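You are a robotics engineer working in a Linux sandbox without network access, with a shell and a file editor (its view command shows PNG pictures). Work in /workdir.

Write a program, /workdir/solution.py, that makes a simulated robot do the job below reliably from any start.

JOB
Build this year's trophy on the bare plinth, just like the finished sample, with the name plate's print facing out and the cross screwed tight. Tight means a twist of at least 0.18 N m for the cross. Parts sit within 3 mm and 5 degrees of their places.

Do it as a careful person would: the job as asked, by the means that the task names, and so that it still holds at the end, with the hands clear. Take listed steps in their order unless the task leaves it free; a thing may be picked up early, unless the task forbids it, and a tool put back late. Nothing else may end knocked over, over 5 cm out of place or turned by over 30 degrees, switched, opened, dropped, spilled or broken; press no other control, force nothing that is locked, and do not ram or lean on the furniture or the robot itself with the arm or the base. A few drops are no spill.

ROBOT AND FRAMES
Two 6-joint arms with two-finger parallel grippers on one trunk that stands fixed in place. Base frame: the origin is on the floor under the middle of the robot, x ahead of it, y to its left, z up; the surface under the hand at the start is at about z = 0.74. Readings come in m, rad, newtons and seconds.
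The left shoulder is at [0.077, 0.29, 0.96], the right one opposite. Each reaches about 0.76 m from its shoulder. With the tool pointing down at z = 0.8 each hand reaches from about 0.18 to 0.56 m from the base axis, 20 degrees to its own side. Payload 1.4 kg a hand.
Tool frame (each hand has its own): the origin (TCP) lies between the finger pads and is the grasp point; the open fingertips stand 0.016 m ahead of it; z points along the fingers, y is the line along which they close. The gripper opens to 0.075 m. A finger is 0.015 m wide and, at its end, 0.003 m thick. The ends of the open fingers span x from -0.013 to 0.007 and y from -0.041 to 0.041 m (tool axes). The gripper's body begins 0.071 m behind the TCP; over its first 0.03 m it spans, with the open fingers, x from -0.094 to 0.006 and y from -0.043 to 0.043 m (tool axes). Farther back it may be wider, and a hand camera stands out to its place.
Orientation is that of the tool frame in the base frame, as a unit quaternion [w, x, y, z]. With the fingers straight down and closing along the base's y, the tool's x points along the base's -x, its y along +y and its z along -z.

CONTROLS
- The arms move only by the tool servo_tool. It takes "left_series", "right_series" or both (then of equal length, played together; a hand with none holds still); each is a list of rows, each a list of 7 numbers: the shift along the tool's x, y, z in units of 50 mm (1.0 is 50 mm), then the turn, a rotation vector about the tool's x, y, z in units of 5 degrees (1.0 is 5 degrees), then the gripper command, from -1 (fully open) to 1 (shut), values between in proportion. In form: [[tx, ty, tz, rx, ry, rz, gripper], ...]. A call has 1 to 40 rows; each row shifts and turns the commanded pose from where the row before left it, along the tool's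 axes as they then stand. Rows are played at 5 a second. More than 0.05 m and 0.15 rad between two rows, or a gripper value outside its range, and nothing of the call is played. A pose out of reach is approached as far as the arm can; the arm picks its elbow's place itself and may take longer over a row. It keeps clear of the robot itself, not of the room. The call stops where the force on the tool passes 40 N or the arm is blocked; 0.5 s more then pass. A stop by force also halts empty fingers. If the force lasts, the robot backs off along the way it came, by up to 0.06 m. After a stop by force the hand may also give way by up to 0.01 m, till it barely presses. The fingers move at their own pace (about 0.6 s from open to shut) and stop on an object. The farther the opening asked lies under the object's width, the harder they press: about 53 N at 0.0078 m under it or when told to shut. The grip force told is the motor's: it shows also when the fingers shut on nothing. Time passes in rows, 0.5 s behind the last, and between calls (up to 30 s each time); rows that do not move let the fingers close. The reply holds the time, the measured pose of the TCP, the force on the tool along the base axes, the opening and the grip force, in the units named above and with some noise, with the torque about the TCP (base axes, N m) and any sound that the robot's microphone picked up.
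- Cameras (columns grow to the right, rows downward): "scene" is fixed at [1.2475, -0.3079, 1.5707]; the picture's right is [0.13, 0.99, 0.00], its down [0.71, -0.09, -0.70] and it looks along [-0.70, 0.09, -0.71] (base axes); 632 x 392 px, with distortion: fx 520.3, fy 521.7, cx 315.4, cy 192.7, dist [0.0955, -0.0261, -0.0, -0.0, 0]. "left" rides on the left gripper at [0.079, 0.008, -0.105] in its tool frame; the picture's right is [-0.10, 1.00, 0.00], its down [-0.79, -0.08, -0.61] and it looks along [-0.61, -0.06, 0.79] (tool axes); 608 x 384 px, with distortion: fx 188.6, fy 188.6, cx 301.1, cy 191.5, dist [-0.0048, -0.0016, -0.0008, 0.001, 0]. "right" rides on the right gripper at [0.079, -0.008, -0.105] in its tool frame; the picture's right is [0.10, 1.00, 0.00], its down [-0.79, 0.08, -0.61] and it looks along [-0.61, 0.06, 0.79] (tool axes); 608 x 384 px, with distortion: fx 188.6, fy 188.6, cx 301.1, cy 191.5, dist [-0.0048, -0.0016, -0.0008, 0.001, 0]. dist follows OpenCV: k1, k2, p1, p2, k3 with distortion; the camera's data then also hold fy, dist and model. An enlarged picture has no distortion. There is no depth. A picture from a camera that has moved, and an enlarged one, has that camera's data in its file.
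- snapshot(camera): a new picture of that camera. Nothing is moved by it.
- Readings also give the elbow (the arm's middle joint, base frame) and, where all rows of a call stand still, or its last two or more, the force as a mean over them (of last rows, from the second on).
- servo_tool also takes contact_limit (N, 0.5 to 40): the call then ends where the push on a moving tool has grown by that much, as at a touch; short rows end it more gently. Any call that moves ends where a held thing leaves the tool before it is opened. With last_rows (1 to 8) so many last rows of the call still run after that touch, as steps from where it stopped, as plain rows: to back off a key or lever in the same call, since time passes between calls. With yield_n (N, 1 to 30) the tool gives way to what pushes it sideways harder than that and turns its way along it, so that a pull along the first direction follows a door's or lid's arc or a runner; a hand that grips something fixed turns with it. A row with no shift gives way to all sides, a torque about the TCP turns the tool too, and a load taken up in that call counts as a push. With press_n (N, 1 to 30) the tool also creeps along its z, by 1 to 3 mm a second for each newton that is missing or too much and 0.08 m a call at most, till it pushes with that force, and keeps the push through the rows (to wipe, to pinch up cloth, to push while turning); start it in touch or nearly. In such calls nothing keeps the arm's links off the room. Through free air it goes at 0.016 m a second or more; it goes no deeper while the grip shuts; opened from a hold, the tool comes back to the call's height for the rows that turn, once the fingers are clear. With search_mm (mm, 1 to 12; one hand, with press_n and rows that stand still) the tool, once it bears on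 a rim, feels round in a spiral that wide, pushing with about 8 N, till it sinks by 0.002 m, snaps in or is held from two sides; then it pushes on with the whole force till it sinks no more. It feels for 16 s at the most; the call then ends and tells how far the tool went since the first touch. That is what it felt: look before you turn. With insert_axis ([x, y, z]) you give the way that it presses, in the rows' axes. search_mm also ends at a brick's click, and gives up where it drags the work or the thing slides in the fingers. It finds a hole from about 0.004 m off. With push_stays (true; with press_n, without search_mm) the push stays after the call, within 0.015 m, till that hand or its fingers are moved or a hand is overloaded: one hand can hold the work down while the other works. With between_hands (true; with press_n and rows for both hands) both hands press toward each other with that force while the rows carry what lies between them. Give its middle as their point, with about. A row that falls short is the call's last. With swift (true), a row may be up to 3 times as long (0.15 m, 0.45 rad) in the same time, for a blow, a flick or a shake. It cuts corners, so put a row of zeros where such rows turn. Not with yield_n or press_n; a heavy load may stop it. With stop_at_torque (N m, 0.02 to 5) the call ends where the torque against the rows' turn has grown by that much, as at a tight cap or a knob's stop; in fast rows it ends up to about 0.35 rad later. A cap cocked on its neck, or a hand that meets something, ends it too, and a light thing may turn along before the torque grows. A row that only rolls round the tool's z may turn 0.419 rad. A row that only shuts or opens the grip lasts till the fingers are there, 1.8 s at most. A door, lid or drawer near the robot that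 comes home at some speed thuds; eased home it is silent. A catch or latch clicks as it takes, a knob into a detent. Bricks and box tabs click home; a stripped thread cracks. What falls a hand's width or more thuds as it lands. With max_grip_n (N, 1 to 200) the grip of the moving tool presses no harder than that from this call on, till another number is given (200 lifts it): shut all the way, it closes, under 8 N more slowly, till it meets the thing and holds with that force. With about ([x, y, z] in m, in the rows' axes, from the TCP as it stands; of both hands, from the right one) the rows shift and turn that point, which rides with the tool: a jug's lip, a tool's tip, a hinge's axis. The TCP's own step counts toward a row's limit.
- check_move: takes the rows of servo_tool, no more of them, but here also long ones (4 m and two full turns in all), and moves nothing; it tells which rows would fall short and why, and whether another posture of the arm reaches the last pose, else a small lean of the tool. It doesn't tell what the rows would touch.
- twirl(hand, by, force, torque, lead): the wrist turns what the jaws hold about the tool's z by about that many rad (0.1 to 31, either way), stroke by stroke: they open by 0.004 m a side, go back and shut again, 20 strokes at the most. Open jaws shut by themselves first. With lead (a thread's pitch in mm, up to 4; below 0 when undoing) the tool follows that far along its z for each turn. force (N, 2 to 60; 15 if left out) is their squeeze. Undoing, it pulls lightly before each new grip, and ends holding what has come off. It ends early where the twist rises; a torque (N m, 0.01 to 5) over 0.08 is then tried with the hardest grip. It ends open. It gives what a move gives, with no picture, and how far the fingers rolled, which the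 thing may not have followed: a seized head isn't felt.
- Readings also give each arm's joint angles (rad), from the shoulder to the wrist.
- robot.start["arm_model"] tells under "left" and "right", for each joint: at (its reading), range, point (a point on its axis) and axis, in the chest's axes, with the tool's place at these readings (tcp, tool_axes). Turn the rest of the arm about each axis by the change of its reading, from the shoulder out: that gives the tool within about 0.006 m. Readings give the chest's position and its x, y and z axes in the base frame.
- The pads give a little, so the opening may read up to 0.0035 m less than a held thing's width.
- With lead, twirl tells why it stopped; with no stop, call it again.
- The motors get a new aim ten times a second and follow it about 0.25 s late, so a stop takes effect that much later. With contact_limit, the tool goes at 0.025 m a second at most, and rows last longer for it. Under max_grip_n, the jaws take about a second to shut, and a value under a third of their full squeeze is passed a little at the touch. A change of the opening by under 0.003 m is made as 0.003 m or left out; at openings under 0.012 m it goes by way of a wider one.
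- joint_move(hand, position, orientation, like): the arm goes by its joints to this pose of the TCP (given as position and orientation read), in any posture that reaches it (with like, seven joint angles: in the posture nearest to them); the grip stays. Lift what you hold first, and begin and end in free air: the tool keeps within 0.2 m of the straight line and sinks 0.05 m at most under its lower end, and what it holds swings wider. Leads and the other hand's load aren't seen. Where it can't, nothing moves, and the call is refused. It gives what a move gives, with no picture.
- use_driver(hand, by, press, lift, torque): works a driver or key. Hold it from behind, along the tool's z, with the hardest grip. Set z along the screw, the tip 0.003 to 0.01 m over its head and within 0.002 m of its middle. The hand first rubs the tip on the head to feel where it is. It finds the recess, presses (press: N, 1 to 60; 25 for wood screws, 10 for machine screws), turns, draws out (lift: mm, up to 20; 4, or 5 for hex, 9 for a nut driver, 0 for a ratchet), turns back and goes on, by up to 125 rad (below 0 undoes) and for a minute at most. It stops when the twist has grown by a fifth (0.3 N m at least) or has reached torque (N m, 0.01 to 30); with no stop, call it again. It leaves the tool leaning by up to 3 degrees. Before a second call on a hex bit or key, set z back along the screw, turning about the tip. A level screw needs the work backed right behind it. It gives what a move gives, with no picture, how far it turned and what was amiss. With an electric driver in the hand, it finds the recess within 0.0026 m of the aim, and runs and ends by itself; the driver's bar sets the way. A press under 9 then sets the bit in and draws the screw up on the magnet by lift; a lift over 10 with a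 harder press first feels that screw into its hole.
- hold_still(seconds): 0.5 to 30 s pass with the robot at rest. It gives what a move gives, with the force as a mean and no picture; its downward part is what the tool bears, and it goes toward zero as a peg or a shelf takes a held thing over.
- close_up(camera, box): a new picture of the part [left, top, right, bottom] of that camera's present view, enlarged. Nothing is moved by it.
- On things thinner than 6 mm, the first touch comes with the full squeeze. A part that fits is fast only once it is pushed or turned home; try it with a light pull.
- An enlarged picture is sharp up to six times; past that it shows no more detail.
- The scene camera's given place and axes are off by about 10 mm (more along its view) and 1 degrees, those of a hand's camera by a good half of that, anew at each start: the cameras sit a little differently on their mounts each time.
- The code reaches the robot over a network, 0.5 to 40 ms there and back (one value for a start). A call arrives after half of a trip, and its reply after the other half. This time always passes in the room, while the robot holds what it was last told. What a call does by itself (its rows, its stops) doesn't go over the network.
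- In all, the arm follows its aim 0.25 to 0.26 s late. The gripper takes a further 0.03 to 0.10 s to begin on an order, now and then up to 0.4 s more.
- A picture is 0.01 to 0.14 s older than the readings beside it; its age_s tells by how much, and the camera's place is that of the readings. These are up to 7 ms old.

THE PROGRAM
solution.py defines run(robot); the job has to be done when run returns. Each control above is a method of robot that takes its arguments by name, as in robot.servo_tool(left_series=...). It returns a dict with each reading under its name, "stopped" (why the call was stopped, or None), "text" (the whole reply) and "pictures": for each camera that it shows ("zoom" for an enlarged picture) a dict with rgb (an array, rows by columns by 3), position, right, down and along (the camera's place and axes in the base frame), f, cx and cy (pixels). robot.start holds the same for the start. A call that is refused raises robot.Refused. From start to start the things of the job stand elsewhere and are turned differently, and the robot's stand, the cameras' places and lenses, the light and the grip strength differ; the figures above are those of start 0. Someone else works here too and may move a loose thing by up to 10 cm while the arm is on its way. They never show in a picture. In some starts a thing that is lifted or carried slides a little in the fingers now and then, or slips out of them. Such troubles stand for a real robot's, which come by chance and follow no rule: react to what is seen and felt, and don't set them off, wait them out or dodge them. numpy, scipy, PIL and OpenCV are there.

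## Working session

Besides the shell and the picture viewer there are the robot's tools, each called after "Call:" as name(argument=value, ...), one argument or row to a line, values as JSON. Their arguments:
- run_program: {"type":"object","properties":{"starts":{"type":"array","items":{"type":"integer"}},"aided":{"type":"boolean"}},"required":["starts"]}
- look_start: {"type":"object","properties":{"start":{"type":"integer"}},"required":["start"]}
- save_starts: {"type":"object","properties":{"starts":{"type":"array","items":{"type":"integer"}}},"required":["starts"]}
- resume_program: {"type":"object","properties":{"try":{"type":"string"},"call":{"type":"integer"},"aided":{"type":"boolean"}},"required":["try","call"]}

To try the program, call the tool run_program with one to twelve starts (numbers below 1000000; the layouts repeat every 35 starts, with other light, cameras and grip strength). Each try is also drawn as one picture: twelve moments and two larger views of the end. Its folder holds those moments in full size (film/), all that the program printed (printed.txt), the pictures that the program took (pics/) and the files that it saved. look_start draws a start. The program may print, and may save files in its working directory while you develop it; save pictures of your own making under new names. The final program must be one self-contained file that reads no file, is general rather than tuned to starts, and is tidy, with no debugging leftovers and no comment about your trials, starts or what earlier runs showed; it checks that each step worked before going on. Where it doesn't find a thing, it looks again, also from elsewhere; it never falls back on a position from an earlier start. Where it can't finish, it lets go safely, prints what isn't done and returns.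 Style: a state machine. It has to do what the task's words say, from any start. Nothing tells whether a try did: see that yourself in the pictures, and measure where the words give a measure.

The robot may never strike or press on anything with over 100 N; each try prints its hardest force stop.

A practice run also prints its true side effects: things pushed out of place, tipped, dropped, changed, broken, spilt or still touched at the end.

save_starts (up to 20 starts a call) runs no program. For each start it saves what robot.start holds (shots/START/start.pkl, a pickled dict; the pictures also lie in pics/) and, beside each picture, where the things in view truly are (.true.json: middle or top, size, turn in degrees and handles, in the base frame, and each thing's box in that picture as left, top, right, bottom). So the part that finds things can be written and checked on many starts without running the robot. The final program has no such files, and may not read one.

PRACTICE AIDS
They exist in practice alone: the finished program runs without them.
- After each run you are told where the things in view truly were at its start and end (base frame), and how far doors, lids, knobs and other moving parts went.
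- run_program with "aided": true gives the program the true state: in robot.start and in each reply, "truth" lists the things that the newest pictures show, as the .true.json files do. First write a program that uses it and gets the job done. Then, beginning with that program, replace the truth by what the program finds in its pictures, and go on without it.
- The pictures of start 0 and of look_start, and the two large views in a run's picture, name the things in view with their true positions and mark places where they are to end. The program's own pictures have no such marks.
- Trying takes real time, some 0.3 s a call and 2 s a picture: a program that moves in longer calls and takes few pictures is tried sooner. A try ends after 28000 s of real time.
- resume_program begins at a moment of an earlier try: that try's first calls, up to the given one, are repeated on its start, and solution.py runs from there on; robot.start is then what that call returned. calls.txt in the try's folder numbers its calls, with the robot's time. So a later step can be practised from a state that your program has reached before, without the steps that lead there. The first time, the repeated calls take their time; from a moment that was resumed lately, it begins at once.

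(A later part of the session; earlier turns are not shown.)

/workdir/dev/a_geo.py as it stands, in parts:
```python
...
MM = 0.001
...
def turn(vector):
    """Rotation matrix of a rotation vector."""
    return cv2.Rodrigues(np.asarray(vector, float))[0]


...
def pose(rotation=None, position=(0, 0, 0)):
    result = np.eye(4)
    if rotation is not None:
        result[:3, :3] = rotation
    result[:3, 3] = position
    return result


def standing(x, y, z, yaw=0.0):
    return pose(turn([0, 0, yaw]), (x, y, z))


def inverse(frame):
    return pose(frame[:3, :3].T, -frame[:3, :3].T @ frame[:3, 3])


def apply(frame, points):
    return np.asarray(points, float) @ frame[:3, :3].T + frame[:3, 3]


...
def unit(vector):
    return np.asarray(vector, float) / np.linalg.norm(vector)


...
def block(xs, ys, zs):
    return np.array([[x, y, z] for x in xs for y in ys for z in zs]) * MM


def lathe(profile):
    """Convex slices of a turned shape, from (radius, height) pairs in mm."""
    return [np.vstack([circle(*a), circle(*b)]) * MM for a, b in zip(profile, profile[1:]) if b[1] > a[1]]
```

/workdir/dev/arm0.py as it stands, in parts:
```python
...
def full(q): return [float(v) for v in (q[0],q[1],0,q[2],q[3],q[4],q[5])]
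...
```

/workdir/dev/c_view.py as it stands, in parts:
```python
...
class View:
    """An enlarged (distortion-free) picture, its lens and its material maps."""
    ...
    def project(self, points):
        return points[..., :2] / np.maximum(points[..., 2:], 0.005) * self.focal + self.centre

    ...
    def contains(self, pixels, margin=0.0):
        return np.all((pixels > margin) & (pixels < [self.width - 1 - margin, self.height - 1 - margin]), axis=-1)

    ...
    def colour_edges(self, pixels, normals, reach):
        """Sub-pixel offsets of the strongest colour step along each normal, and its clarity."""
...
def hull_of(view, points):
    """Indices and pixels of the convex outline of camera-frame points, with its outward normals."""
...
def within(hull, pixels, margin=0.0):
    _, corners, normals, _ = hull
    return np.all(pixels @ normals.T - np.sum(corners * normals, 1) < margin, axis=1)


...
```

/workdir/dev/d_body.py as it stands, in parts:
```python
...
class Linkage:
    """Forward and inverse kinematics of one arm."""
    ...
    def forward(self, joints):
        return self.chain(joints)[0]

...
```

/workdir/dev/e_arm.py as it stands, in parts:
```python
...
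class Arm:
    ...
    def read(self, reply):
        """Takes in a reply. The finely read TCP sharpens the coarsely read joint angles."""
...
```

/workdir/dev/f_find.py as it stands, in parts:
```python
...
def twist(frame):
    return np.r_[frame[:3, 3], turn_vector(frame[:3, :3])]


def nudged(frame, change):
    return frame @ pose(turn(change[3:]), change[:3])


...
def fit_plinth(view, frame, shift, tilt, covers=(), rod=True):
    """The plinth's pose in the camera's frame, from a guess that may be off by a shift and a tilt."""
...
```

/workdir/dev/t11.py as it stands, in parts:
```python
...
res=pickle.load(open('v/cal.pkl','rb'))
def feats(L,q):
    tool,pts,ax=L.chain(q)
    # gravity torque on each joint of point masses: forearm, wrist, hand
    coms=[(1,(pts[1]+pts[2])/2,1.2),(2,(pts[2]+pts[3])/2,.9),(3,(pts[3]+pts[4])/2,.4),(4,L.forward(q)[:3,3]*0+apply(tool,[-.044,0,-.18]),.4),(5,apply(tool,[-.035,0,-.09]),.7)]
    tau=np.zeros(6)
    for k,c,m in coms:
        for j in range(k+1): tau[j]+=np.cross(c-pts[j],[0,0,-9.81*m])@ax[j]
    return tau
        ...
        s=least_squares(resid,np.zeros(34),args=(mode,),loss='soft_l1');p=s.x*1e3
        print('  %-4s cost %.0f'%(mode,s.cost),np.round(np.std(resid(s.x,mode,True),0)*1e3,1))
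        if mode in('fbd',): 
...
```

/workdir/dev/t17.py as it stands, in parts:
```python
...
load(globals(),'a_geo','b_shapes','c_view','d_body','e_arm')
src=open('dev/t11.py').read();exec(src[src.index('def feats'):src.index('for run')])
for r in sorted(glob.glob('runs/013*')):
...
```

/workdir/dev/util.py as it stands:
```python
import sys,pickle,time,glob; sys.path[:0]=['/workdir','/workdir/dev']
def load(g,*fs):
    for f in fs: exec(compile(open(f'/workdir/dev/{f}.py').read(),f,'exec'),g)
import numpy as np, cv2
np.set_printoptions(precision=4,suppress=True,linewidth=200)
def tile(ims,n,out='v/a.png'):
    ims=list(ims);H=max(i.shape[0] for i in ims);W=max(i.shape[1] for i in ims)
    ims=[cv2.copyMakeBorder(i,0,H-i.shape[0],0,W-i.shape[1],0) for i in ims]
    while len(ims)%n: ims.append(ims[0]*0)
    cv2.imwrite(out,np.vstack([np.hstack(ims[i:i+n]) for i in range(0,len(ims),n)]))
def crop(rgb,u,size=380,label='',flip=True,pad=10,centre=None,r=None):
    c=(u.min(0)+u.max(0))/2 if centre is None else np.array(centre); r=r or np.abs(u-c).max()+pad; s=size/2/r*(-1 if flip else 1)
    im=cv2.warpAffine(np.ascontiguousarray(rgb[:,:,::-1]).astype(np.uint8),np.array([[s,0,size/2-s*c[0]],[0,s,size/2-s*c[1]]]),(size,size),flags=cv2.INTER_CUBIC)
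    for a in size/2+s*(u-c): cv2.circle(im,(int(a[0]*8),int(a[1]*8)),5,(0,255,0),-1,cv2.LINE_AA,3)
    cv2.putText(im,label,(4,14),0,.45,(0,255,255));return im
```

Call:
run_program(
  starts=[4,9,27],
  aided=true,
)

```text
start 4: the program crashed; ended at 143 s after 94 calls; force stops 0; side effects: none; picture: runs/015_start4/film.png
truly, at the start (base frame, m): round foot middle [0.396, -0.16, 0.747], turned -97.0 degrees; large ring middle [0.274, 0.271, 0.745], turned 164.0 degrees; cone middle [0.3, 0.424, 0.753], turned 37.0 degrees; medium ring middle [0.301, -0.154, 0.745], turned 4.0 degrees; stem middle [0.526, 0.097, 0.757], turned -148.0 degrees; small ring middle [0.397, 0.203, 0.745], turned 39.0 degrees; collar middle [0.541, 0.364, 0.747], turned -100.0 degrees; neck middle [0.52, -0.005, 0.747], turned 110.0 degrees; crown middle [0.242, 0.127, 0.756], turned -50.0 degrees; name plate middle [0.536, -0.242, 0.76], turned -68.0 degrees; cross middle [0.609, 0.044, 0.748], turned 62.0 degrees; bare plinth middle [0.42, 0.09, 0.84], turned -90.0 degrees; finished trophy middle [0.581, 0.211, 0.857], turned -105.0 degrees; plate holder middle [0.536, -0.242, 0.746], turned -68.0 degrees; sample sign middle [0.653, 0.38, 0.76], turned -90.0 degrees
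truly, at the end (base frame, m): round foot middle [0.396, -0.16, 0.747], turned -97.0 degrees; large ring middle [0.274, 0.271, 0.745], turned 164.0 degrees; cone middle [0.3, 0.424, 0.753], turned 37.0 degrees; medium ring middle [0.301, -0.154, 0.745], turned 4.0 degrees; stem middle [0.526, 0.097, 0.757], turned -148.0 degrees; small ring middle [0.397, 0.203, 0.745], turned 39.0 degrees; collar middle [0.541, 0.364, 0.747], turned -100.0 degrees; neck middle [0.52, -0.005, 0.747], turned 110.0 degrees; crown middle [0.242, 0.127, 0.756], turned -50.0 degrees; name plate middle [0.536, -0.242, 0.76], turned -68.0 degrees; cross middle [0.609, 0.044, 0.748], turned 62.0 degrees; bare plinth middle [0.42, 0.09, 0.84], turned -90.0 degrees; finished trophy middle [0.581, 0.211, 0.857], turned -105.0 degrees; plate holder middle [0.536, -0.242, 0.746], turned -68.0 degrees; sample sign middle [0.653, 0.38, 0.76], turned -90.0 degrees
fingers 0.9568965517241379 0.356847121087247 [-0.2623  2.4355 -0.5386  5.1468  3.817   5.2168]
fingers 0.9770992366412213 0.23738497772608683 [  0.3701  -1.9563 -14.8264   4.9932   3.1716   1.81  ]
first [0.4131 0.0965 0.76  ] 0.9182242990654206
189
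left 0.95 [ 0.2  3.4 -2.   7.3 -8.5  1.7]
left 0.96 [ 0.9  2.6  2.3 -3.9 11.3  5.8]
left 0.97 [-1.8  0.7  0.7  9.8  6.5 -3.6]
left 0.97 [ 1.5 -0.2  1.7 -1.7 -2.3  4.9]
left 0.95 [ 1.  -1.6 -1.  -7.8  0.4 -0. ]
left 0.95 [-1.6 -2.4 -1.9 -5.6  8.3 -4.1]
left 0.98 [-3.1  2.  -0.2  7.4 10.6 -5.5]
left 0.92 [ 1.9 -0.1 -1.7 -6.8 -0.1  2.7]
329
right 0.93 [  8.2   5.4   3.1 -32.9 -40.7  57.6]
right 0.91 [  7.5  -6.   -2.6 -12.8 -34.1 -10.9]
right 0.92 [ 1.5 -0.3  2.7  0.6 -7.9  2.2]
right 0.96 [ 2.7  6.5  3.3 -7.9  1.1 -8.6]
right 0.90 [ 0.4 -0.  -1.5 -2.1  0.1 -6.4]
right 0.92 [ 1.   3.6  0.8  6.3 -3.7 -6.6]
right 0.92 [-2.   0.4 -2.1 -0.3 -0.4 -5.2]
right 0.93 [ 1.1  2.9 -0.9 10.1  4.7 -3. ]
[ -9.9   2.5  -6.2  23.    5.8  16.2  -0.2   0.    0.2   1.6   3.1   2.7 -18.8  11.3  -6.7  29.4 -28.5  68.2  -0.    0.    0.1   2.3   7.7   1.1 426.8  92.4 770.1   3.7] [1.3 4.9 5.7 4.4 6.9 4.9 5.3 7.2 4.6 5.7 2.9 2.7 4.1 3.3 5.6 4.  5.7]
[0.42, 0.09, 0.84] [0.4268 0.0924 0.7701]
Traceback (most recent call last):
  File "solution.py", line 919, in run
    A.go(Q[np.argmin(np.abs(el-e)+np.linalg.norm(d,axis=1))],O);TAG[0]=n;A.look(P,1.3)
    ~~~~^^^^^^^^^^^^^^^^^^^^^^^^^^^^^^^^^^^^^^^^^^^^^^^^^^^^^^^
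  File "solution.py", line 659, in go
    stopped = self.move(self.route(goal, obstacles))
  File "solution.py", line 565, in move
    stopped = self.play(aims, **options)
  File "solution.py", line 532, in play
    reply = self.robot.servo_tool(**{self.side + "_series": np.array(rows).tolist()}, **options)
Refused: row 10 steps farther than a row can; nothing moved

start 9: the program ran to its end; ended at 387 s after 277 calls; force stops 0; side effects: none; picture: runs/015_start9/film.png
truly, at the start (base frame, m): round foot middle [0.42, -0.374, 0.747], turned 60.0 degrees; large ring middle [0.394, 0.187, 0.745], turned 98.0 degrees; cone middle [0.635, 0.214, 0.753], turned -137.0 degrees; medium ring middle [0.452, -0.216, 0.745], turned 100.0 degrees; stem middle [0.565, -0.32, 0.757], turned -58.0 degrees; small ring middle [0.497, 0.18, 0.745], turned 136.0 degrees; collar middle [0.419, 0.028, 0.747], turned -165.0 degrees; neck middle [0.718, -0.257, 0.747], turned -28.0 degrees; crown middle [0.608, 0.284, 0.756], turned 14.0 degrees; name plate middle [0.551, -0.194, 0.76], turned -99.0 degrees; cross middle [0.554, -0.401, 0.748], turned 165.0 degrees
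truly, at the end (base frame, m): round foot middle [0.42, -0.374, 0.747], turned 60.0 degrees; large ring middle [0.394, 0.187, 0.745], turned 98.0 degrees; cone middle [0.635, 0.214, 0.753], turned -137.0 degrees; medium ring middle [0.452, -0.216, 0.745], turned 100.0 degrees; stem middle [0.565, -0.32, 0.757], turned -58.0 degrees; small ring middle [0.497, 0.18, 0.745], turned 136.0 degrees; collar middle [0.438, 0.087, 0.747], turned -164.0 degrees; neck middle [0.718, -0.257, 0.747], turned -28.0 degrees; crown middle [0.608, 0.284, 0.756], turned 14.0 degrees; name plate middle [0.551, -0.194, 0.76], turned -99.0 degrees; cross middle [0.554, -0.401, 0.748], turned 165.0 degrees; plate holder middle [0.551, -0.194, 0.746], turned -99.0 degrees
fingers 0.9568345323741008 0.31725730862272433 [-2.3442 -4.5211 -9.2616  9.1445 -1.8356 -0.6334]
fingers 0.9708029197080292 0.29323038366038096 [ 1.7581 -2.4259 -7.8134  3.5518 -3.8811 -8.5835]
first [0.5451 0.0008 0.76  ] None
first [0.7276 0.1515 0.76  ] None
first [ 0.5441 -0.0155  0.76  ] 0.9466403162055336
437
left 0.95 [-11.3   2.9  -8.6 -30.4  30.2  35.2]
left 1.00 [ 0.5 -0.1  3.3 -1.7  3.1 -3.5]
left 0.99 [-3.3 -4.2 -8.9  5.6 14.3 -0.2]
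left 0.97 [ 1.5 -3.1 -2.  -0.3 -4.8 -2.7]
left 0.96 [ 0.6 -1.5  2.8 -5.   5.3 -1.4]
left 0.91 [-0.2 -2.8  2.6 -9.3  6.4  1.5]
left 0.97 [ -2.4   1.4   2.6 -11.4   6.3   3.8]
left 0.98 [ 2.7  1.6 -2.   4.2  3.3 -0.2]
left 0.94 [ -2.4  -2.7  -1.1 -11.3  10.3  -0.9]
left 0.98 [ 2.6  1.2 -2.2 -0.4  7.2  0.8]
448
right 0.91 [ -0.3  -6.7  -6.5 -17.3  -4.2  -2.3]
right 0.99 [ 0.7 -1.6  1.3  2.6  6.1 -1.5]
right 0.96 [ 1.1 -1.9 -0.7 -0.7  0.1 -1.7]
right 0.90 [-0.4  0.5  1.3  1.8 -0.2 -3.1]
right 0.96 [-1.1 -1.1 -4.9 -8.1 11.  -2.1]
right 0.89 [ -1.2  -3.2  -5.2 -11.5   6.6  -2.9]
right 0.91 [-0.9  0.3 -3.   1.7 11.   1.5]
right 0.99 [ 0.   3.4  3.5  8.2 -2.5 -5. ]
right 0.97 [-1.2  0.2  0.6 -0.2  4.5 -0.2]
[  7.1   8.7  -9.9 -10.7  27.3 -28.6  -0.2  -0.1   0.7  -3.2   0.5  -1.8   2.3  13.8  -0.1  -9.3  17.3 -16.3  -0.   -0.    0.   -0.7  19.4  -0.9 583.5 -10.4 766.2   0. ] [2.4 3.4 6.1 3.6 1.8 5.4 7.8 6.1 5.8 7.7 5.8 3.  5.6 5.2 4.  5.8 7.6 8.9 7.6 1.7]
[0.57, -0.01, 0.84] [ 0.5835 -0.0104  0.7662]

start 27: the program ran to its end; ended at 383 s after 273 calls; force stops 0; side effects: none; picture: runs/015_start27/film.png
truly, at the start (base frame, m): round foot middle [0.462, -0.186, 0.747], turned -53.0 degrees; large ring middle [0.372, 0.051, 0.745], turned 103.0 degrees; cone middle [0.222, 0.263, 0.753], turned -69.0 degrees; medium ring middle [0.666, -0.396, 0.745], turned 18.0 degrees; stem middle [0.248, -0.102, 0.757], turned -4.0 degrees; small ring middle [0.435, 0.215, 0.745], turned 66.0 degrees; collar middle [0.281, 0.149, 0.747], turned -100.0 degrees; neck middle [0.7, -0.219, 0.747], turned -147.0 degrees; crown middle [0.285, -0.045, 0.756], turned 163.0 degrees; name plate middle [0.475, -0.423, 0.76], turned -113.0 degrees; cross middle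 [0.268, -0.379, 0.748], turned 45.0 degrees; bare plinth middle [0.42, -0.06, 0.84], turned -90.0 degrees; finished trophy middle [0.58, 0.011, 0.857], turned -94.0 degrees; plate holder middle [0.475, -0.423, 0.746], turned -113.0 degrees; sample sign middle [0.653, 0.23, 0.76], turned -90.0 degrees
truly, at the end (base frame, m): round foot middle [0.462, -0.186, 0.747], turned -53.0 degrees; large ring middle [0.372, 0.051, 0.745], turned 103.0 degrees; cone middle [0.222, 0.263, 0.753], turned -69.0 degrees; medium ring middle [0.666, -0.396, 0.745], turned 18.0 degrees; stem middle [0.248, -0.102, 0.757], turned -4.0 degrees; small ring middle [0.435, 0.215, 0.745], turned 66.0 degrees; collar middle [0.281, 0.149, 0.747], turned -100.0 degrees; neck middle [0.7, -0.219, 0.747], turned -147.0 degrees; crown middle [0.285, -0.045, 0.756], turned 163.0 degrees; name plate middle [0.475, -0.423, 0.76], turned -113.0 degrees; cross middle [0.268, -0.379, 0.748], turned 45.0 degrees; plate holder middle [0.475, -0.423, 0.746], turned -113.0 degrees; bare plinth middle [0.42, -0.06, 0.84], turned -90.0 degrees
fingers 0.5357142857142857 0.2637895941195907 [-1.2002 -1.5254  6.8718 -0.4923 -0.0726  1.8146]
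fingers 0.9568965517241379 0.1676488215521876 [-0.1197 -1.6362 10.0932  0.8161 -0.9631 -2.8913]
fingers 0.9831932773109243 0.28169494912640664 [-1.2679  3.8694 -4.4012 -2.6994  5.2861  6.8354]
first [ 0.416  -0.0109  0.76  ] None
first [ 0.4055 -0.0661  0.76  ] 0.9364035087719298
304
left 0.92 [-33.6  14.1  -9.3  12.5  53.7   0.2]
left 0.95 [ -0.4  -5.7   1.9 -18.2   9.8   4.7]
left 0.96 [ 4.1 -4.5  1.2 -7.7 -5.3  2.2]
left 0.99 [-0.7 -0.4  0.3  0.1 -8.2 -4.6]
left 0.97 [-1.1  3.5  0.   1.2 13.3  8.3]
left 0.94 [-0.8 -2.4 -0.3 -7.7  3.8 -0.7]
left 0.93 [  1.7  -2.7  -0.  -13.5   6.4  -1.1]
left 0.95 [-0.1 -0.2 -1.8 -0.   9.2  0.6]
226
right 0.96 [  0.7  -6.4  -2.7 -14.4  -0.2   1.6]
right 0.96 [ 0.3 -1.8  1.4  4.1  3.  -5.9]
right 0.96 [-1.3 -0.9 -0.  -8.3  4.3 -2.1]
right 0.94 [-3.9  3.4  0.3  9.   8.7  3.4]
right 0.96 [ 0.2  2.2 -0.2  4.9  4.1 -0.6]
right 0.97 [-0.9  1.8  0.4  5.1 10.4 -4.2]
right 0.98 [-1.6  3.   1.2 10.8  9.3  0.8]
right 0.95 [-2.3 -3.3  0.7 -6.9 13.6 -2.7]
right 0.90 [ 0.  -0.2 -1.7 -4.5  4.7  4.9]
[  3.5   2.2   4.  -46.4  21.2   8.5  -0.1   0.1   0.2   5.2  10.8   3.6  11.4   9.5  -9.6 -43.1  26.2 -28.7  -0.4  -0.    0.5  -1.1  16.3  -3.2 439.9 -61.6 766.1   2.2] [ 2.2  5.2  4.6  3.7  1.8 12.1  3.   5.5  3.7  2.4  3.   5.5  6.9  2.3  4.7  9.   7.9  2.9]
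[0.42, -0.06, 0.84] [ 0.4399 -0.0616  0.7661]
```

```bash
cd /workdir && cat > dev/t19.py <<'EOF'
from util import *
load(globals(),'a_geo','b_shapes','c_view','d_body','e_arm','f_find')
ims=[]
for r in sorted(glob.glob('runs/015*'))[1:]:
    S,T,st,W,cal=pickle.load(open(r+'/shots.pkl','rb'))
    for n,idx in(('cal',(2,)),('plinth',(1,9)),('slot',(1,9)),('tip',(1,))):
        L=[s for s in S if s['tag'][0]==n]
        for i in idx:
            if i<len(L): ims.append(np.clip(255*(L[i]['pic']['rgb'][::-1,::-1,::-1]/255)**.7,0,255).astype(np.uint8))
tile(ims,3)
EOF
python3 dev/t19.py
```

```text
(no output)
```

View /workdir/v/a.png

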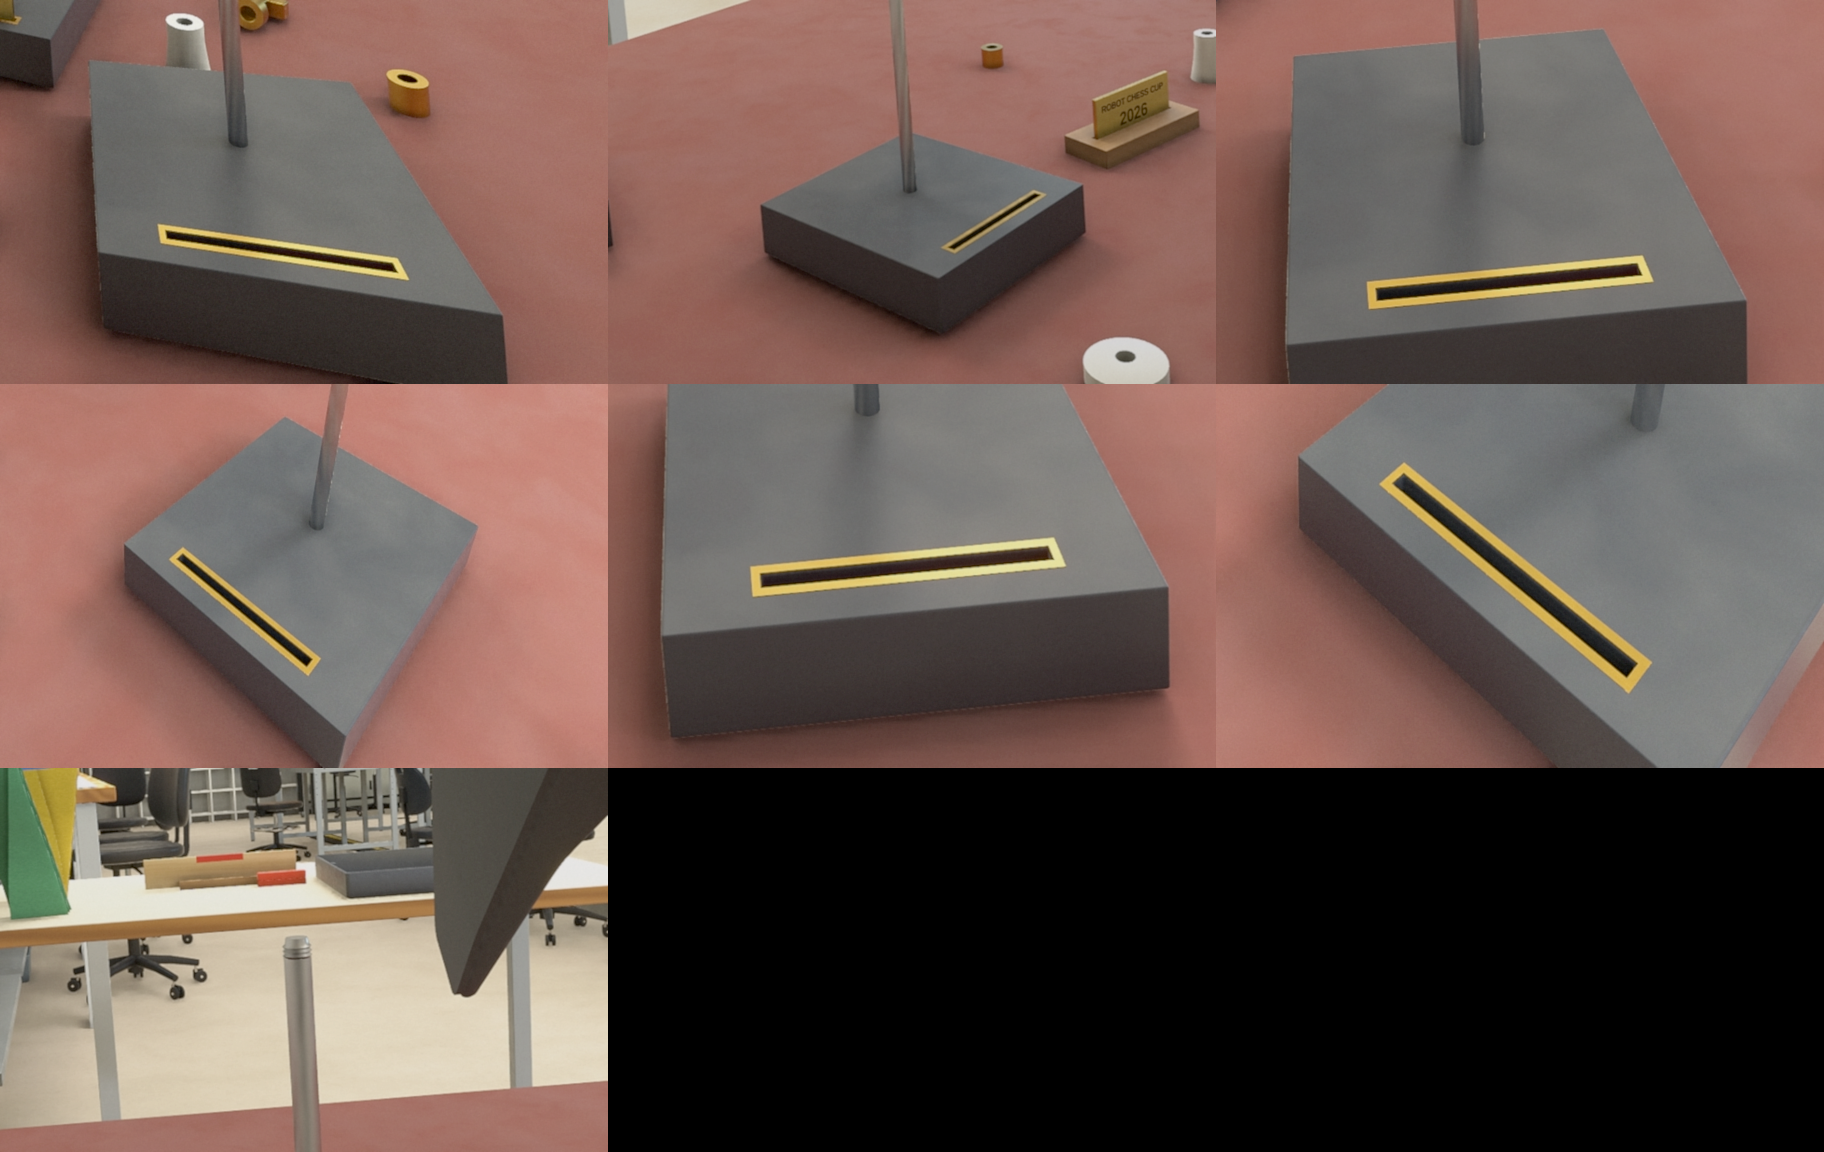

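```bash
cd /workdir && cat > dev/ba.py <<'EOF'
# shape refinement over many views; model(p) -> list of (pieces, cover_piece_lists)
def outline_x(view,pieces,frame,covers=(),spacing=3.0):
    hulls=[hull_of(view,apply(frame,p[:,:3])) for p in pieces];P=[];N=[];O=[]
    for i,(piece,(order,_,outward,lengths)) in enumerate(zip(pieces,hulls)):
        ends=np.cumsum(lengths);at=np.arange(.5,ends[-1],max(spacing,ends[-1]/600));side=np.searchsorted(ends,at)
        sh=(1-(ends[side]-at)/lengths[side])[:,None]
        P.append(piece[order[side]]*(1-sh)+piece[np.roll(order,-1)[side]]*sh);N.append(outward[side]);O.append(np.full(len(at),i))
    P,N,O=np.vstack(P),np.vstack(N),np.concatenate(O);u=view.project(apply(frame,P[:,:3]));k=view.contains(u,3)
    for i,h in enumerate(hulls): k&=(O==i)|~within(h,u+.3*N)
    for c in covers: k&=~within(hull_of(view,c),u,2+view.focal*.004)
    return P[k],N[k]
def refine(model,p,sig,obs,reaches=(4,3,3,2,2,2),verbose=True):
    """obs: list of dict(views=[...],G=,G0=,spread=,covers=)"""
    p=np.array(p,float);p0=p.copy();n=len(p);sig=np.array(sig,float)*np.ones(n)
    for reach in reaches:
        base=model(p);D=[model(p+np.eye(n)[k]*.01) for k in range(n)]
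        aug=[[np.hstack([pc]+[(D[k][f][0][i]-pc)/.01 for k in range(n)]) for i,pc in enumerate(F[0])] for f,F in enumerate(base)]
        H=np.diag(1/sig**2);g=(p0-p)/sig**2;keep=[];allm=[]
        for o in obs:
            A=[];B=[];M=[];Wt=[];o['px']=[]
            for v in o['views']:
                for F,pcs in zip(base,aug):
                    P,N=outline_x(v,pcs,o['G'],[apply(o['G'],c) for c in F[1]]+list(o.get('covers',())))
                    if not len(P): continue
                    seen=apply(o['G'],P[:,:3]);u=v.project(seen);off,w=v.colour_edges(u,N,reach);o['px'].append((v,u,off))
                    al=v.focal/seen[:,2:]*np.c_[N,-np.sum(N*seen[:,:2],1)/seen[:,2]]@o['G'][:3,:3]
                    A.append(np.c_[al,np.cross(P[:,:3],al)]);B.append(np.einsum('ij,ikj->ik',al,P[:,3:].reshape(len(P),n,3)));M.append(off);Wt.append(w)
            A,B,M,Wt=map(np.concatenate,(A,B,M,Wt));sc=max(.6,reach/3);t=Wt/(1+(M/sc)**2)**2/(2.5*sc)**2
            S=np.diag(1/np.square(o['spread']));Haa=(A.T*t)@A+S;Hab=(A.T*t)@B;ga=(A.T*t)@M-S@twist(inverse(o['G0'])@o['G'])
            X=np.linalg.solve(Haa,np.c_[Hab,ga]);H+=(B.T*t)@B-Hab.T@X[:,:-1];g+=(B.T*t)@M-Hab.T@X[:,-1];keep.append(X);allm.append(M[Wt>.3]);o['sup']=np.mean((abs(M)<1.2)&(Wt>.3));o['cov']=np.linalg.inv(Haa)
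        dp=np.linalg.solve(H,g);p+=dp
        for o,X in zip(obs,keep): o['G']=nudged(o['G'],X[:,-1]-X[:,:-1]@dp)
        if verbose: print(reach,p.round(2),'med %.3f'%np.median(np.abs(np.concatenate(allm))))
    print('  sd',np.sqrt(np.diag(np.linalg.inv(H))).round(2),'sup',np.round([o['sup'] for o in obs],2))
    return p
EOF
cat > dev/t20.py <<'EOF'
from util import *
load(globals(),'a_geo','b_shapes','c_view','d_body','e_arm','f_find','ba')
obs=[]
for r in sorted(glob.glob('runs/015*')):
    S,T,st,W,cal=pickle.load(open(r+'/shots.pkl','rb'))
    for i,s in enumerate(S):
        if s['tag'][0]=='cal': V=[View(s['pic'])];G=s['G']
        elif s['tag'][0]=='plinth':
            V=[View(S[i+k]['pic']) for k in range(3)];f=fit_plinth(V[0],inverse(s['camera'])@W,.008,.02);G=f.frame
            if f.support<.8: continue
        else: continue
        for v in V: v.maps=None
        obs.append(dict(views=V,G=G,G0=G,spread=[.01]*3+[.03]*3,run=r,s={k:v for k,v in s.items() if k!='pic'},c=T['bare plinth']['centre'],model=st['arm_model'],chest=st['chest position']))
def model(p):
    rod=lathe([(p[11],0),(p[11],163)])
    face=[np.vstack([block((p[0]+p[3],p[1]-p[3]),(p[3]-p[2],p[2]-p[3]),(0,)),block(p[:2],(-p[2],p[2]),(-p[4],))])]
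    return [(face,rod),([block(p[5:7],(-p[7],p[7]),(0,.01))],rod),([block(p[8:10],(-p[10],p[10]),(0,.01))],rod),(lathe([(p[11],p[12]),(p[11],163),(p[13],163.01),(p[13],166.5),(p[14],p[15])]),[])]
p=refine(model,[-73,57,60,.5,.5,-64.6,-55.4,38.3,-62.1,-57.9,36,4,0,3.9,3.2,169],[2,2,.02,1,1]+[2]*11,obs,(5,4,4,3,3,3,2,2,2,2))
for o in obs: o.pop('views');o.pop('px')
pickle.dump(obs,open('v/cal2.pkl','wb'))
EOF
time python3 dev/t20.py
```

```text
5 [-72.98  57.    60.     0.48   0.38 -64.72 -55.53  38.2  -62.24 -58.    35.94   3.8   -0.04   3.82   3.34 168.69] med 0.623
4 [-72.98  56.99  60.     0.58   0.4  -64.74 -55.54  38.18 -62.26 -58.01  35.92   3.77  -0.09   3.83   3.3  168.68] med 0.189
4 [-72.97  56.99  60.     0.55   0.41 -64.75 -55.54  38.17 -62.26 -58.02  35.92   3.76  -0.1    3.84   3.26 168.74] med 0.184
3 [-72.97  56.99  60.     0.59   0.42 -64.75 -55.55  38.18 -62.27 -58.03  35.91   3.76  -0.11   3.85   3.22 168.77] med 0.179
3 [-72.97  56.99  60.     0.59   0.42 -64.75 -55.55  38.18 -62.27 -58.03  35.91   3.76  -0.12   3.85   3.19 168.81] med 0.176
3 [-72.97  56.99  60.     0.6    0.42 -64.75 -55.55  38.17 -62.28 -58.03  35.91   3.76  -0.12   3.86   3.15 168.85] med 0.176
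2 [-72.98  56.99  60.     0.59   0.43 -64.76 -55.56  38.17 -62.28 -58.04  35.91   3.77  -0.12   3.86   3.13 168.87] med 0.173
2 [-72.98  56.99  60.     0.6    0.43 -64.76 -55.56  38.17 -62.29 -58.05  35.9    3.77  -0.12   3.86   3.12 168.87] med 0.170
2 [-72.99  56.99  60.     0.61   0.43 -64.77 -55.56  38.17 -62.29 -58.05  35.9    3.77  -0.12   3.86   3.11 168.87] med 0.169
2 [-72.99  57.    60.     0.61   0.43 -64.77 -55.56  38.17 -62.29 -58.05  35.9    3.77  -0.12   3.86   3.09 168.87] med 0.169
  sd [0.03 0.04 0.02 0.05 0.01 0.03 0.03 0.02 0.03 0.03 0.03 0.01 0.04 0.03 0.09 0.1 ] sup [0.95 0.99 0.99 0.99 0.98 0.97 0.96 0.98 0.97 0.95 0.99 0.98 0.97 0.99 0.99 0.99 0.98 0.98 0.98 0.98 0.99 0.97 0.98 0.96 0.99 0.96 0.95 0.98 0.95 0.99 1.   0.98 0.99 1.   0.99 0.98 0.99 0.96 0.94
 0.96 0.96 0.98 0.95 0.97 0.98 0.95 0.98 1.   0.99 0.99 1.   0.98 0.99 1.   0.98 1.   0.95 1.   1.   0.96 0.99 0.92 1.   0.99 1.   0.96 0.99 0.98 0.98 0.98 0.99 0.98 0.98 1.   0.98 0.99 0.98 0.78
 0.97]
real	0m8.698s
user	0m8.116s
sys	0m0.767s
```

```bash
cd /workdir && cat > dev/t21.py <<'EOF'
from util import *
load(globals(),'a_geo','b_shapes','c_view','d_body','e_arm','f_find')
src=open('dev/t11.py').read();exec(src[src.index('def feats'):src.index('for run')])
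obs=pickle.load(open('v/cal2.pkl','rb'))
for run in sorted({x['run'] for x in obs}):
  for side in('left','right'):
    X=[x for x in obs if x['run']==run and x['s']['side']==side and x['sup']>.9]
    L=Linkage(X[0]['model'][side],np.array(X[0]['chest']));Q=np.array([x['s']['links'] for x in X]);tau=np.array([feats(L,q) for q in Q]);tau-=tau.mean(0)
    W0=standing(X[0]['c'][0]+.008,X[0]['c'][1],.77);P0=L.points.copy();A0=L.axes.copy()
    def resid(p,mode,raw=False):
        R=[];M=X[0]['s']['mount']@pose(turn(p[3:6]),p[:3])
        L.points=P0+('g' in mode)*p[28:46].reshape(6,3);L.axes=np.array([unit(a) for a in A0+('a' in mode)*p[46:64].reshape(6,3)])
        q=Q+p[6:12]+('f' in mode)*p[12:18]*tau+('b' in mode)*p[18:24]*np.tanh(np.array([feats(L,q) for q in Q])/.05) if 'b' in mode else Q+p[6:12]+('f' in mode)*p[12:18]*tau
        for x,T in zip(X,L.forward(q)):
            E=inverse(x['G'])@inverse(T@M)@W0@standing(*p[24:28]);e=twist(E)
            lever=np.eye(6);lever[:3,3:]=np.cross(np.eye(3),-inverse(x['G'])[:3,3])
            cov=x['cov']+np.diag([.0002]*3+[.001]*3)**2
            R.append(e if raw else np.linalg.solve(np.linalg.cholesky(cov),e))
        if raw: return np.array(R)
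        return np.r_[np.concatenate(R),p[:3]/.01,p[3:6]/.02,p[6:12]/.05,p[12:18]/.05,p[18:24]/.02,p[24:27]/.02,p[27]/.005,p[28:46]/.003,p[46:]/.01]
    print(run,side,len(X),'fit sd',(np.median([np.sqrt(np.diag(x['cov'])) for x in X],0)/MM).round(2))
    for mode in('','f','fb','fg','fa'):
        s=least_squares(resid,np.zeros(64),args=(mode,),loss='soft_l1',x_scale=.01,max_nfev=12);p=s.x*1e3
        print('  %-4s cost %.0f'%(mode,s.cost),np.round(np.std(resid(s.x,mode,True),0)*1e3,1),'W',p[24:28].round(1),'flex',p[13:17].round(1),p[18:24].round(1) if 'b' in mode else '')
EOF
time python3 dev/t21.py
```

```text
runs/015_start27 left 14 fit sd [0.18 0.22 0.31 1.48 1.45 1.41]
       cost 242 [1.1 1.9 1.  5.1 6.1 3.8] W [ 9.5 -2.7  4.5  1. ] flex [ 0.  0.  0. -0.] 
  f    cost 360 [2.2 2.2 1.2 4.1 8.5 3.5] W [ 2.2  0.8  4.9 -2.3] flex [ 1.7 -1.3  0.7  1.4] 
  fb   cost 192 [0.7 1.6 0.9 4.9 6.1 3.6] W [ 8.8 -2.4  2.3  1.5] flex [ 0.7  3.3  3.5 -3.5] [  0.   -0.1  -3.6 -15.6   3.7  -0.6]
  fg   cost 233 [1.6 0.9 0.9 3.7 8.1 3.8] W [ 6.2 -0.6  0.6 -2.2] flex [ 1.  -0.9 -0.3 -0.5] 
  fa   cost 361 [2.  2.5 1.  3.9 7.4 4.1] W [ 1.9  1.4  4.2 -1.9] flex [2.  0.9 1.7 0.4] 
runs/015_start27 right 16 fit sd [0.31 0.17 0.24 1.42 1.42 1.36]
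       cost 271 [1.  1.7 1.6 6.5 3.9 2.3] W [12.  -3.5  3.5 -4.4] flex [-0. -0. -0.  0.] 
  f    cost 275 [1.2 1.3 1.6 5.8 5.5 2.2] W [ 8.2 -3.2  5.7 -3.5] flex [2.1 3.7 0.4 1.3] 
  fb   cost 327 [1.  1.5 1.  4.9 5.1 1.9] W [ 9.  -3.1  2.3 -3.3] flex [ 0.7 -0.5 -0.4 -5.5] [  0.    1.8 -11.1   1.5   4.1   0. ]
  fg   cost 385 [1.1 0.8 1.1 4.7 9.9 4.2] W [ 5.4 -1.3  0.7 -4.7] flex [2.9 2.3 0.6 0.7] 
  fa   cost 549 [1.8 2.6 1.6 4.  7.8 2.9] W [ 2.  -5.7  2.3 -2.7] flex [ 3.7 -0.2 -0.5  1.7] 
runs/015_start4 left 8 fit sd [0.37 0.18 0.41 1.84 1.72 1.53]
       cost 119 [1.3 1.1 1.2 5.  6.2 2.4] W [-3.2 -3.2 -3.5 -1.8] flex [ 0. -0. -0.  0.] 
  f    cost 77 [0.9 0.8 1.1 4.2 5.1 2.5] W [-5.7 -2.9 -4.4  2.2] flex [ 0.6  0.1  7.5 -4.5] 
  fb   cost 72 [0.7 0.6 1.1 3.6 5.8 2.4] W [-5.  -3.8 -4.9  0.8] flex [ 0.4 -1.6  3.2 -2.6] [0.  2.1 4.  3.4 0.1 0.2]
  fg   cost 109 [1.1 0.9 1.1 5.7 8.2 2.3] W [-4.1 -0.5 -0.1 -2.9] flex [ 0.2  1.9  1.5 -1. ] 
  fa   cost 50 [0.7 0.6 1.1 4.5 2.5 2.9] W [-4.1 -1.2 -0.9 -0.7] flex [ 0.9  2.1  5.9 -1.8] 
runs/015_start4 right 8 fit sd [0.3  0.47 0.35 1.5  1.44 1.61]
       cost 157 [1.2 1.4 0.9 5.7 4.2 2.4] W [-2.4  5.8 -5.4 10. ] flex [ 0. -0. -0. -0.] 
  f    cost 119 [1.1 1.4 0.9 4.5 5.  2. ] W [-2.2  5.  -5.8 10.3] flex [ 1.1  2.9  2.2 -0.3] 
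  fb   cost 116 [1.  1.3 1.8 5.7 5.1 3.1] W [-3.5  2.3 -5.5 10.7] flex [2.  3.3 2.5 0.8] [-0.   5.9  4.2  7.  -2.4  2.9]
  fg   cost 488 [ 1.7  2.3  3.9 12.   8.4  6.6] W [-1.8  1.1 -0.4  6.5] flex [ 0.2  4.3  0.6 -0.7] 
  fa   cost 101 [0.5 1.1 1.6 5.4 4.8 1.3] W [-3.8  4.4 -3.3  7.1] flex [ 1.4  1.5 -1.8 -1.1] 
runs/015_start9 left 17 fit sd [0.37 0.21 0.29 1.3  1.16 1.42]
       cost 246 [1.5 1.1 1.3 5.3 4.2 1.7] W [ 4.8  2.3 -1.8  3.9] flex [ 0.  0. -0. -0.] 
  f    cost 266 [1.4 1.2 1.7 5.  5.4 1.7] W [0.9 1.5 1.7 5.6] flex [ 0.7  2.3  1.4 -0.4] 
  fb   cost 500 [2.  1.8 1.9 5.9 8.1 2.7] W [ 0.9 -0.8  1.3  5. ] flex [ 1.2  0.9  1.5 -0.4] [-0.  -2.8 -2.8 -3.  -0.8  0.6]
  fg   cost 227 [1.1 1.1 1.2 5.3 5.  1.7] W [ 5.1  1.  -1.1  5.3] flex [ 0.5  2.7  1.3 -0.2] 
  fa   cost 353 [1.3 1.5 0.9 4.7 4.  2.1] W [1.4 1.8 0.7 3.4] flex [0.9 0.6 1.1 0.3] 
runs/015_start9 right 15 fit sd [0.46 0.15 0.28 1.28 1.24 1.59]
       cost 200 [0.8 1.2 1.5 5.5 4.5 1.8] W [ 4.1 -0.1 -5.3 -0.9] flex [ 0.  0. -0. -0.] 
  f    cost 340 [1.2 1.  1.4 6.  6.  2. ] W [-1.   1.1 -1.6 -2.5] flex [ 1.5  0.2 -0.9 -0.6] 
  fb   cost 303 [1.  1.  1.3 4.5 5.4 2.5] W [-0.9  0.7 -1.4 -2.4] flex [ 1.1 -0.1 -0.8 -0.5] [ 0.   2.3 -0.2 -0.5 -2.2  0.2]
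  fg   cost 401 [1.1 1.2 1.6 5.5 8.8 2.6] W [ 0.1  0.8 -1.6 -2.3] flex [ 1.2  0.  -0.2 -0.5] 
  fa   cost 212 [0.8 0.9 1.1 3.8 3.5 2. ] W [-0.5 -1.  -1.2 -1.6] flex [ 1.6  0.  -0.7 -0.6] 
real	2m24.240s
user	2m48.869s
sys	0m0.070s
```

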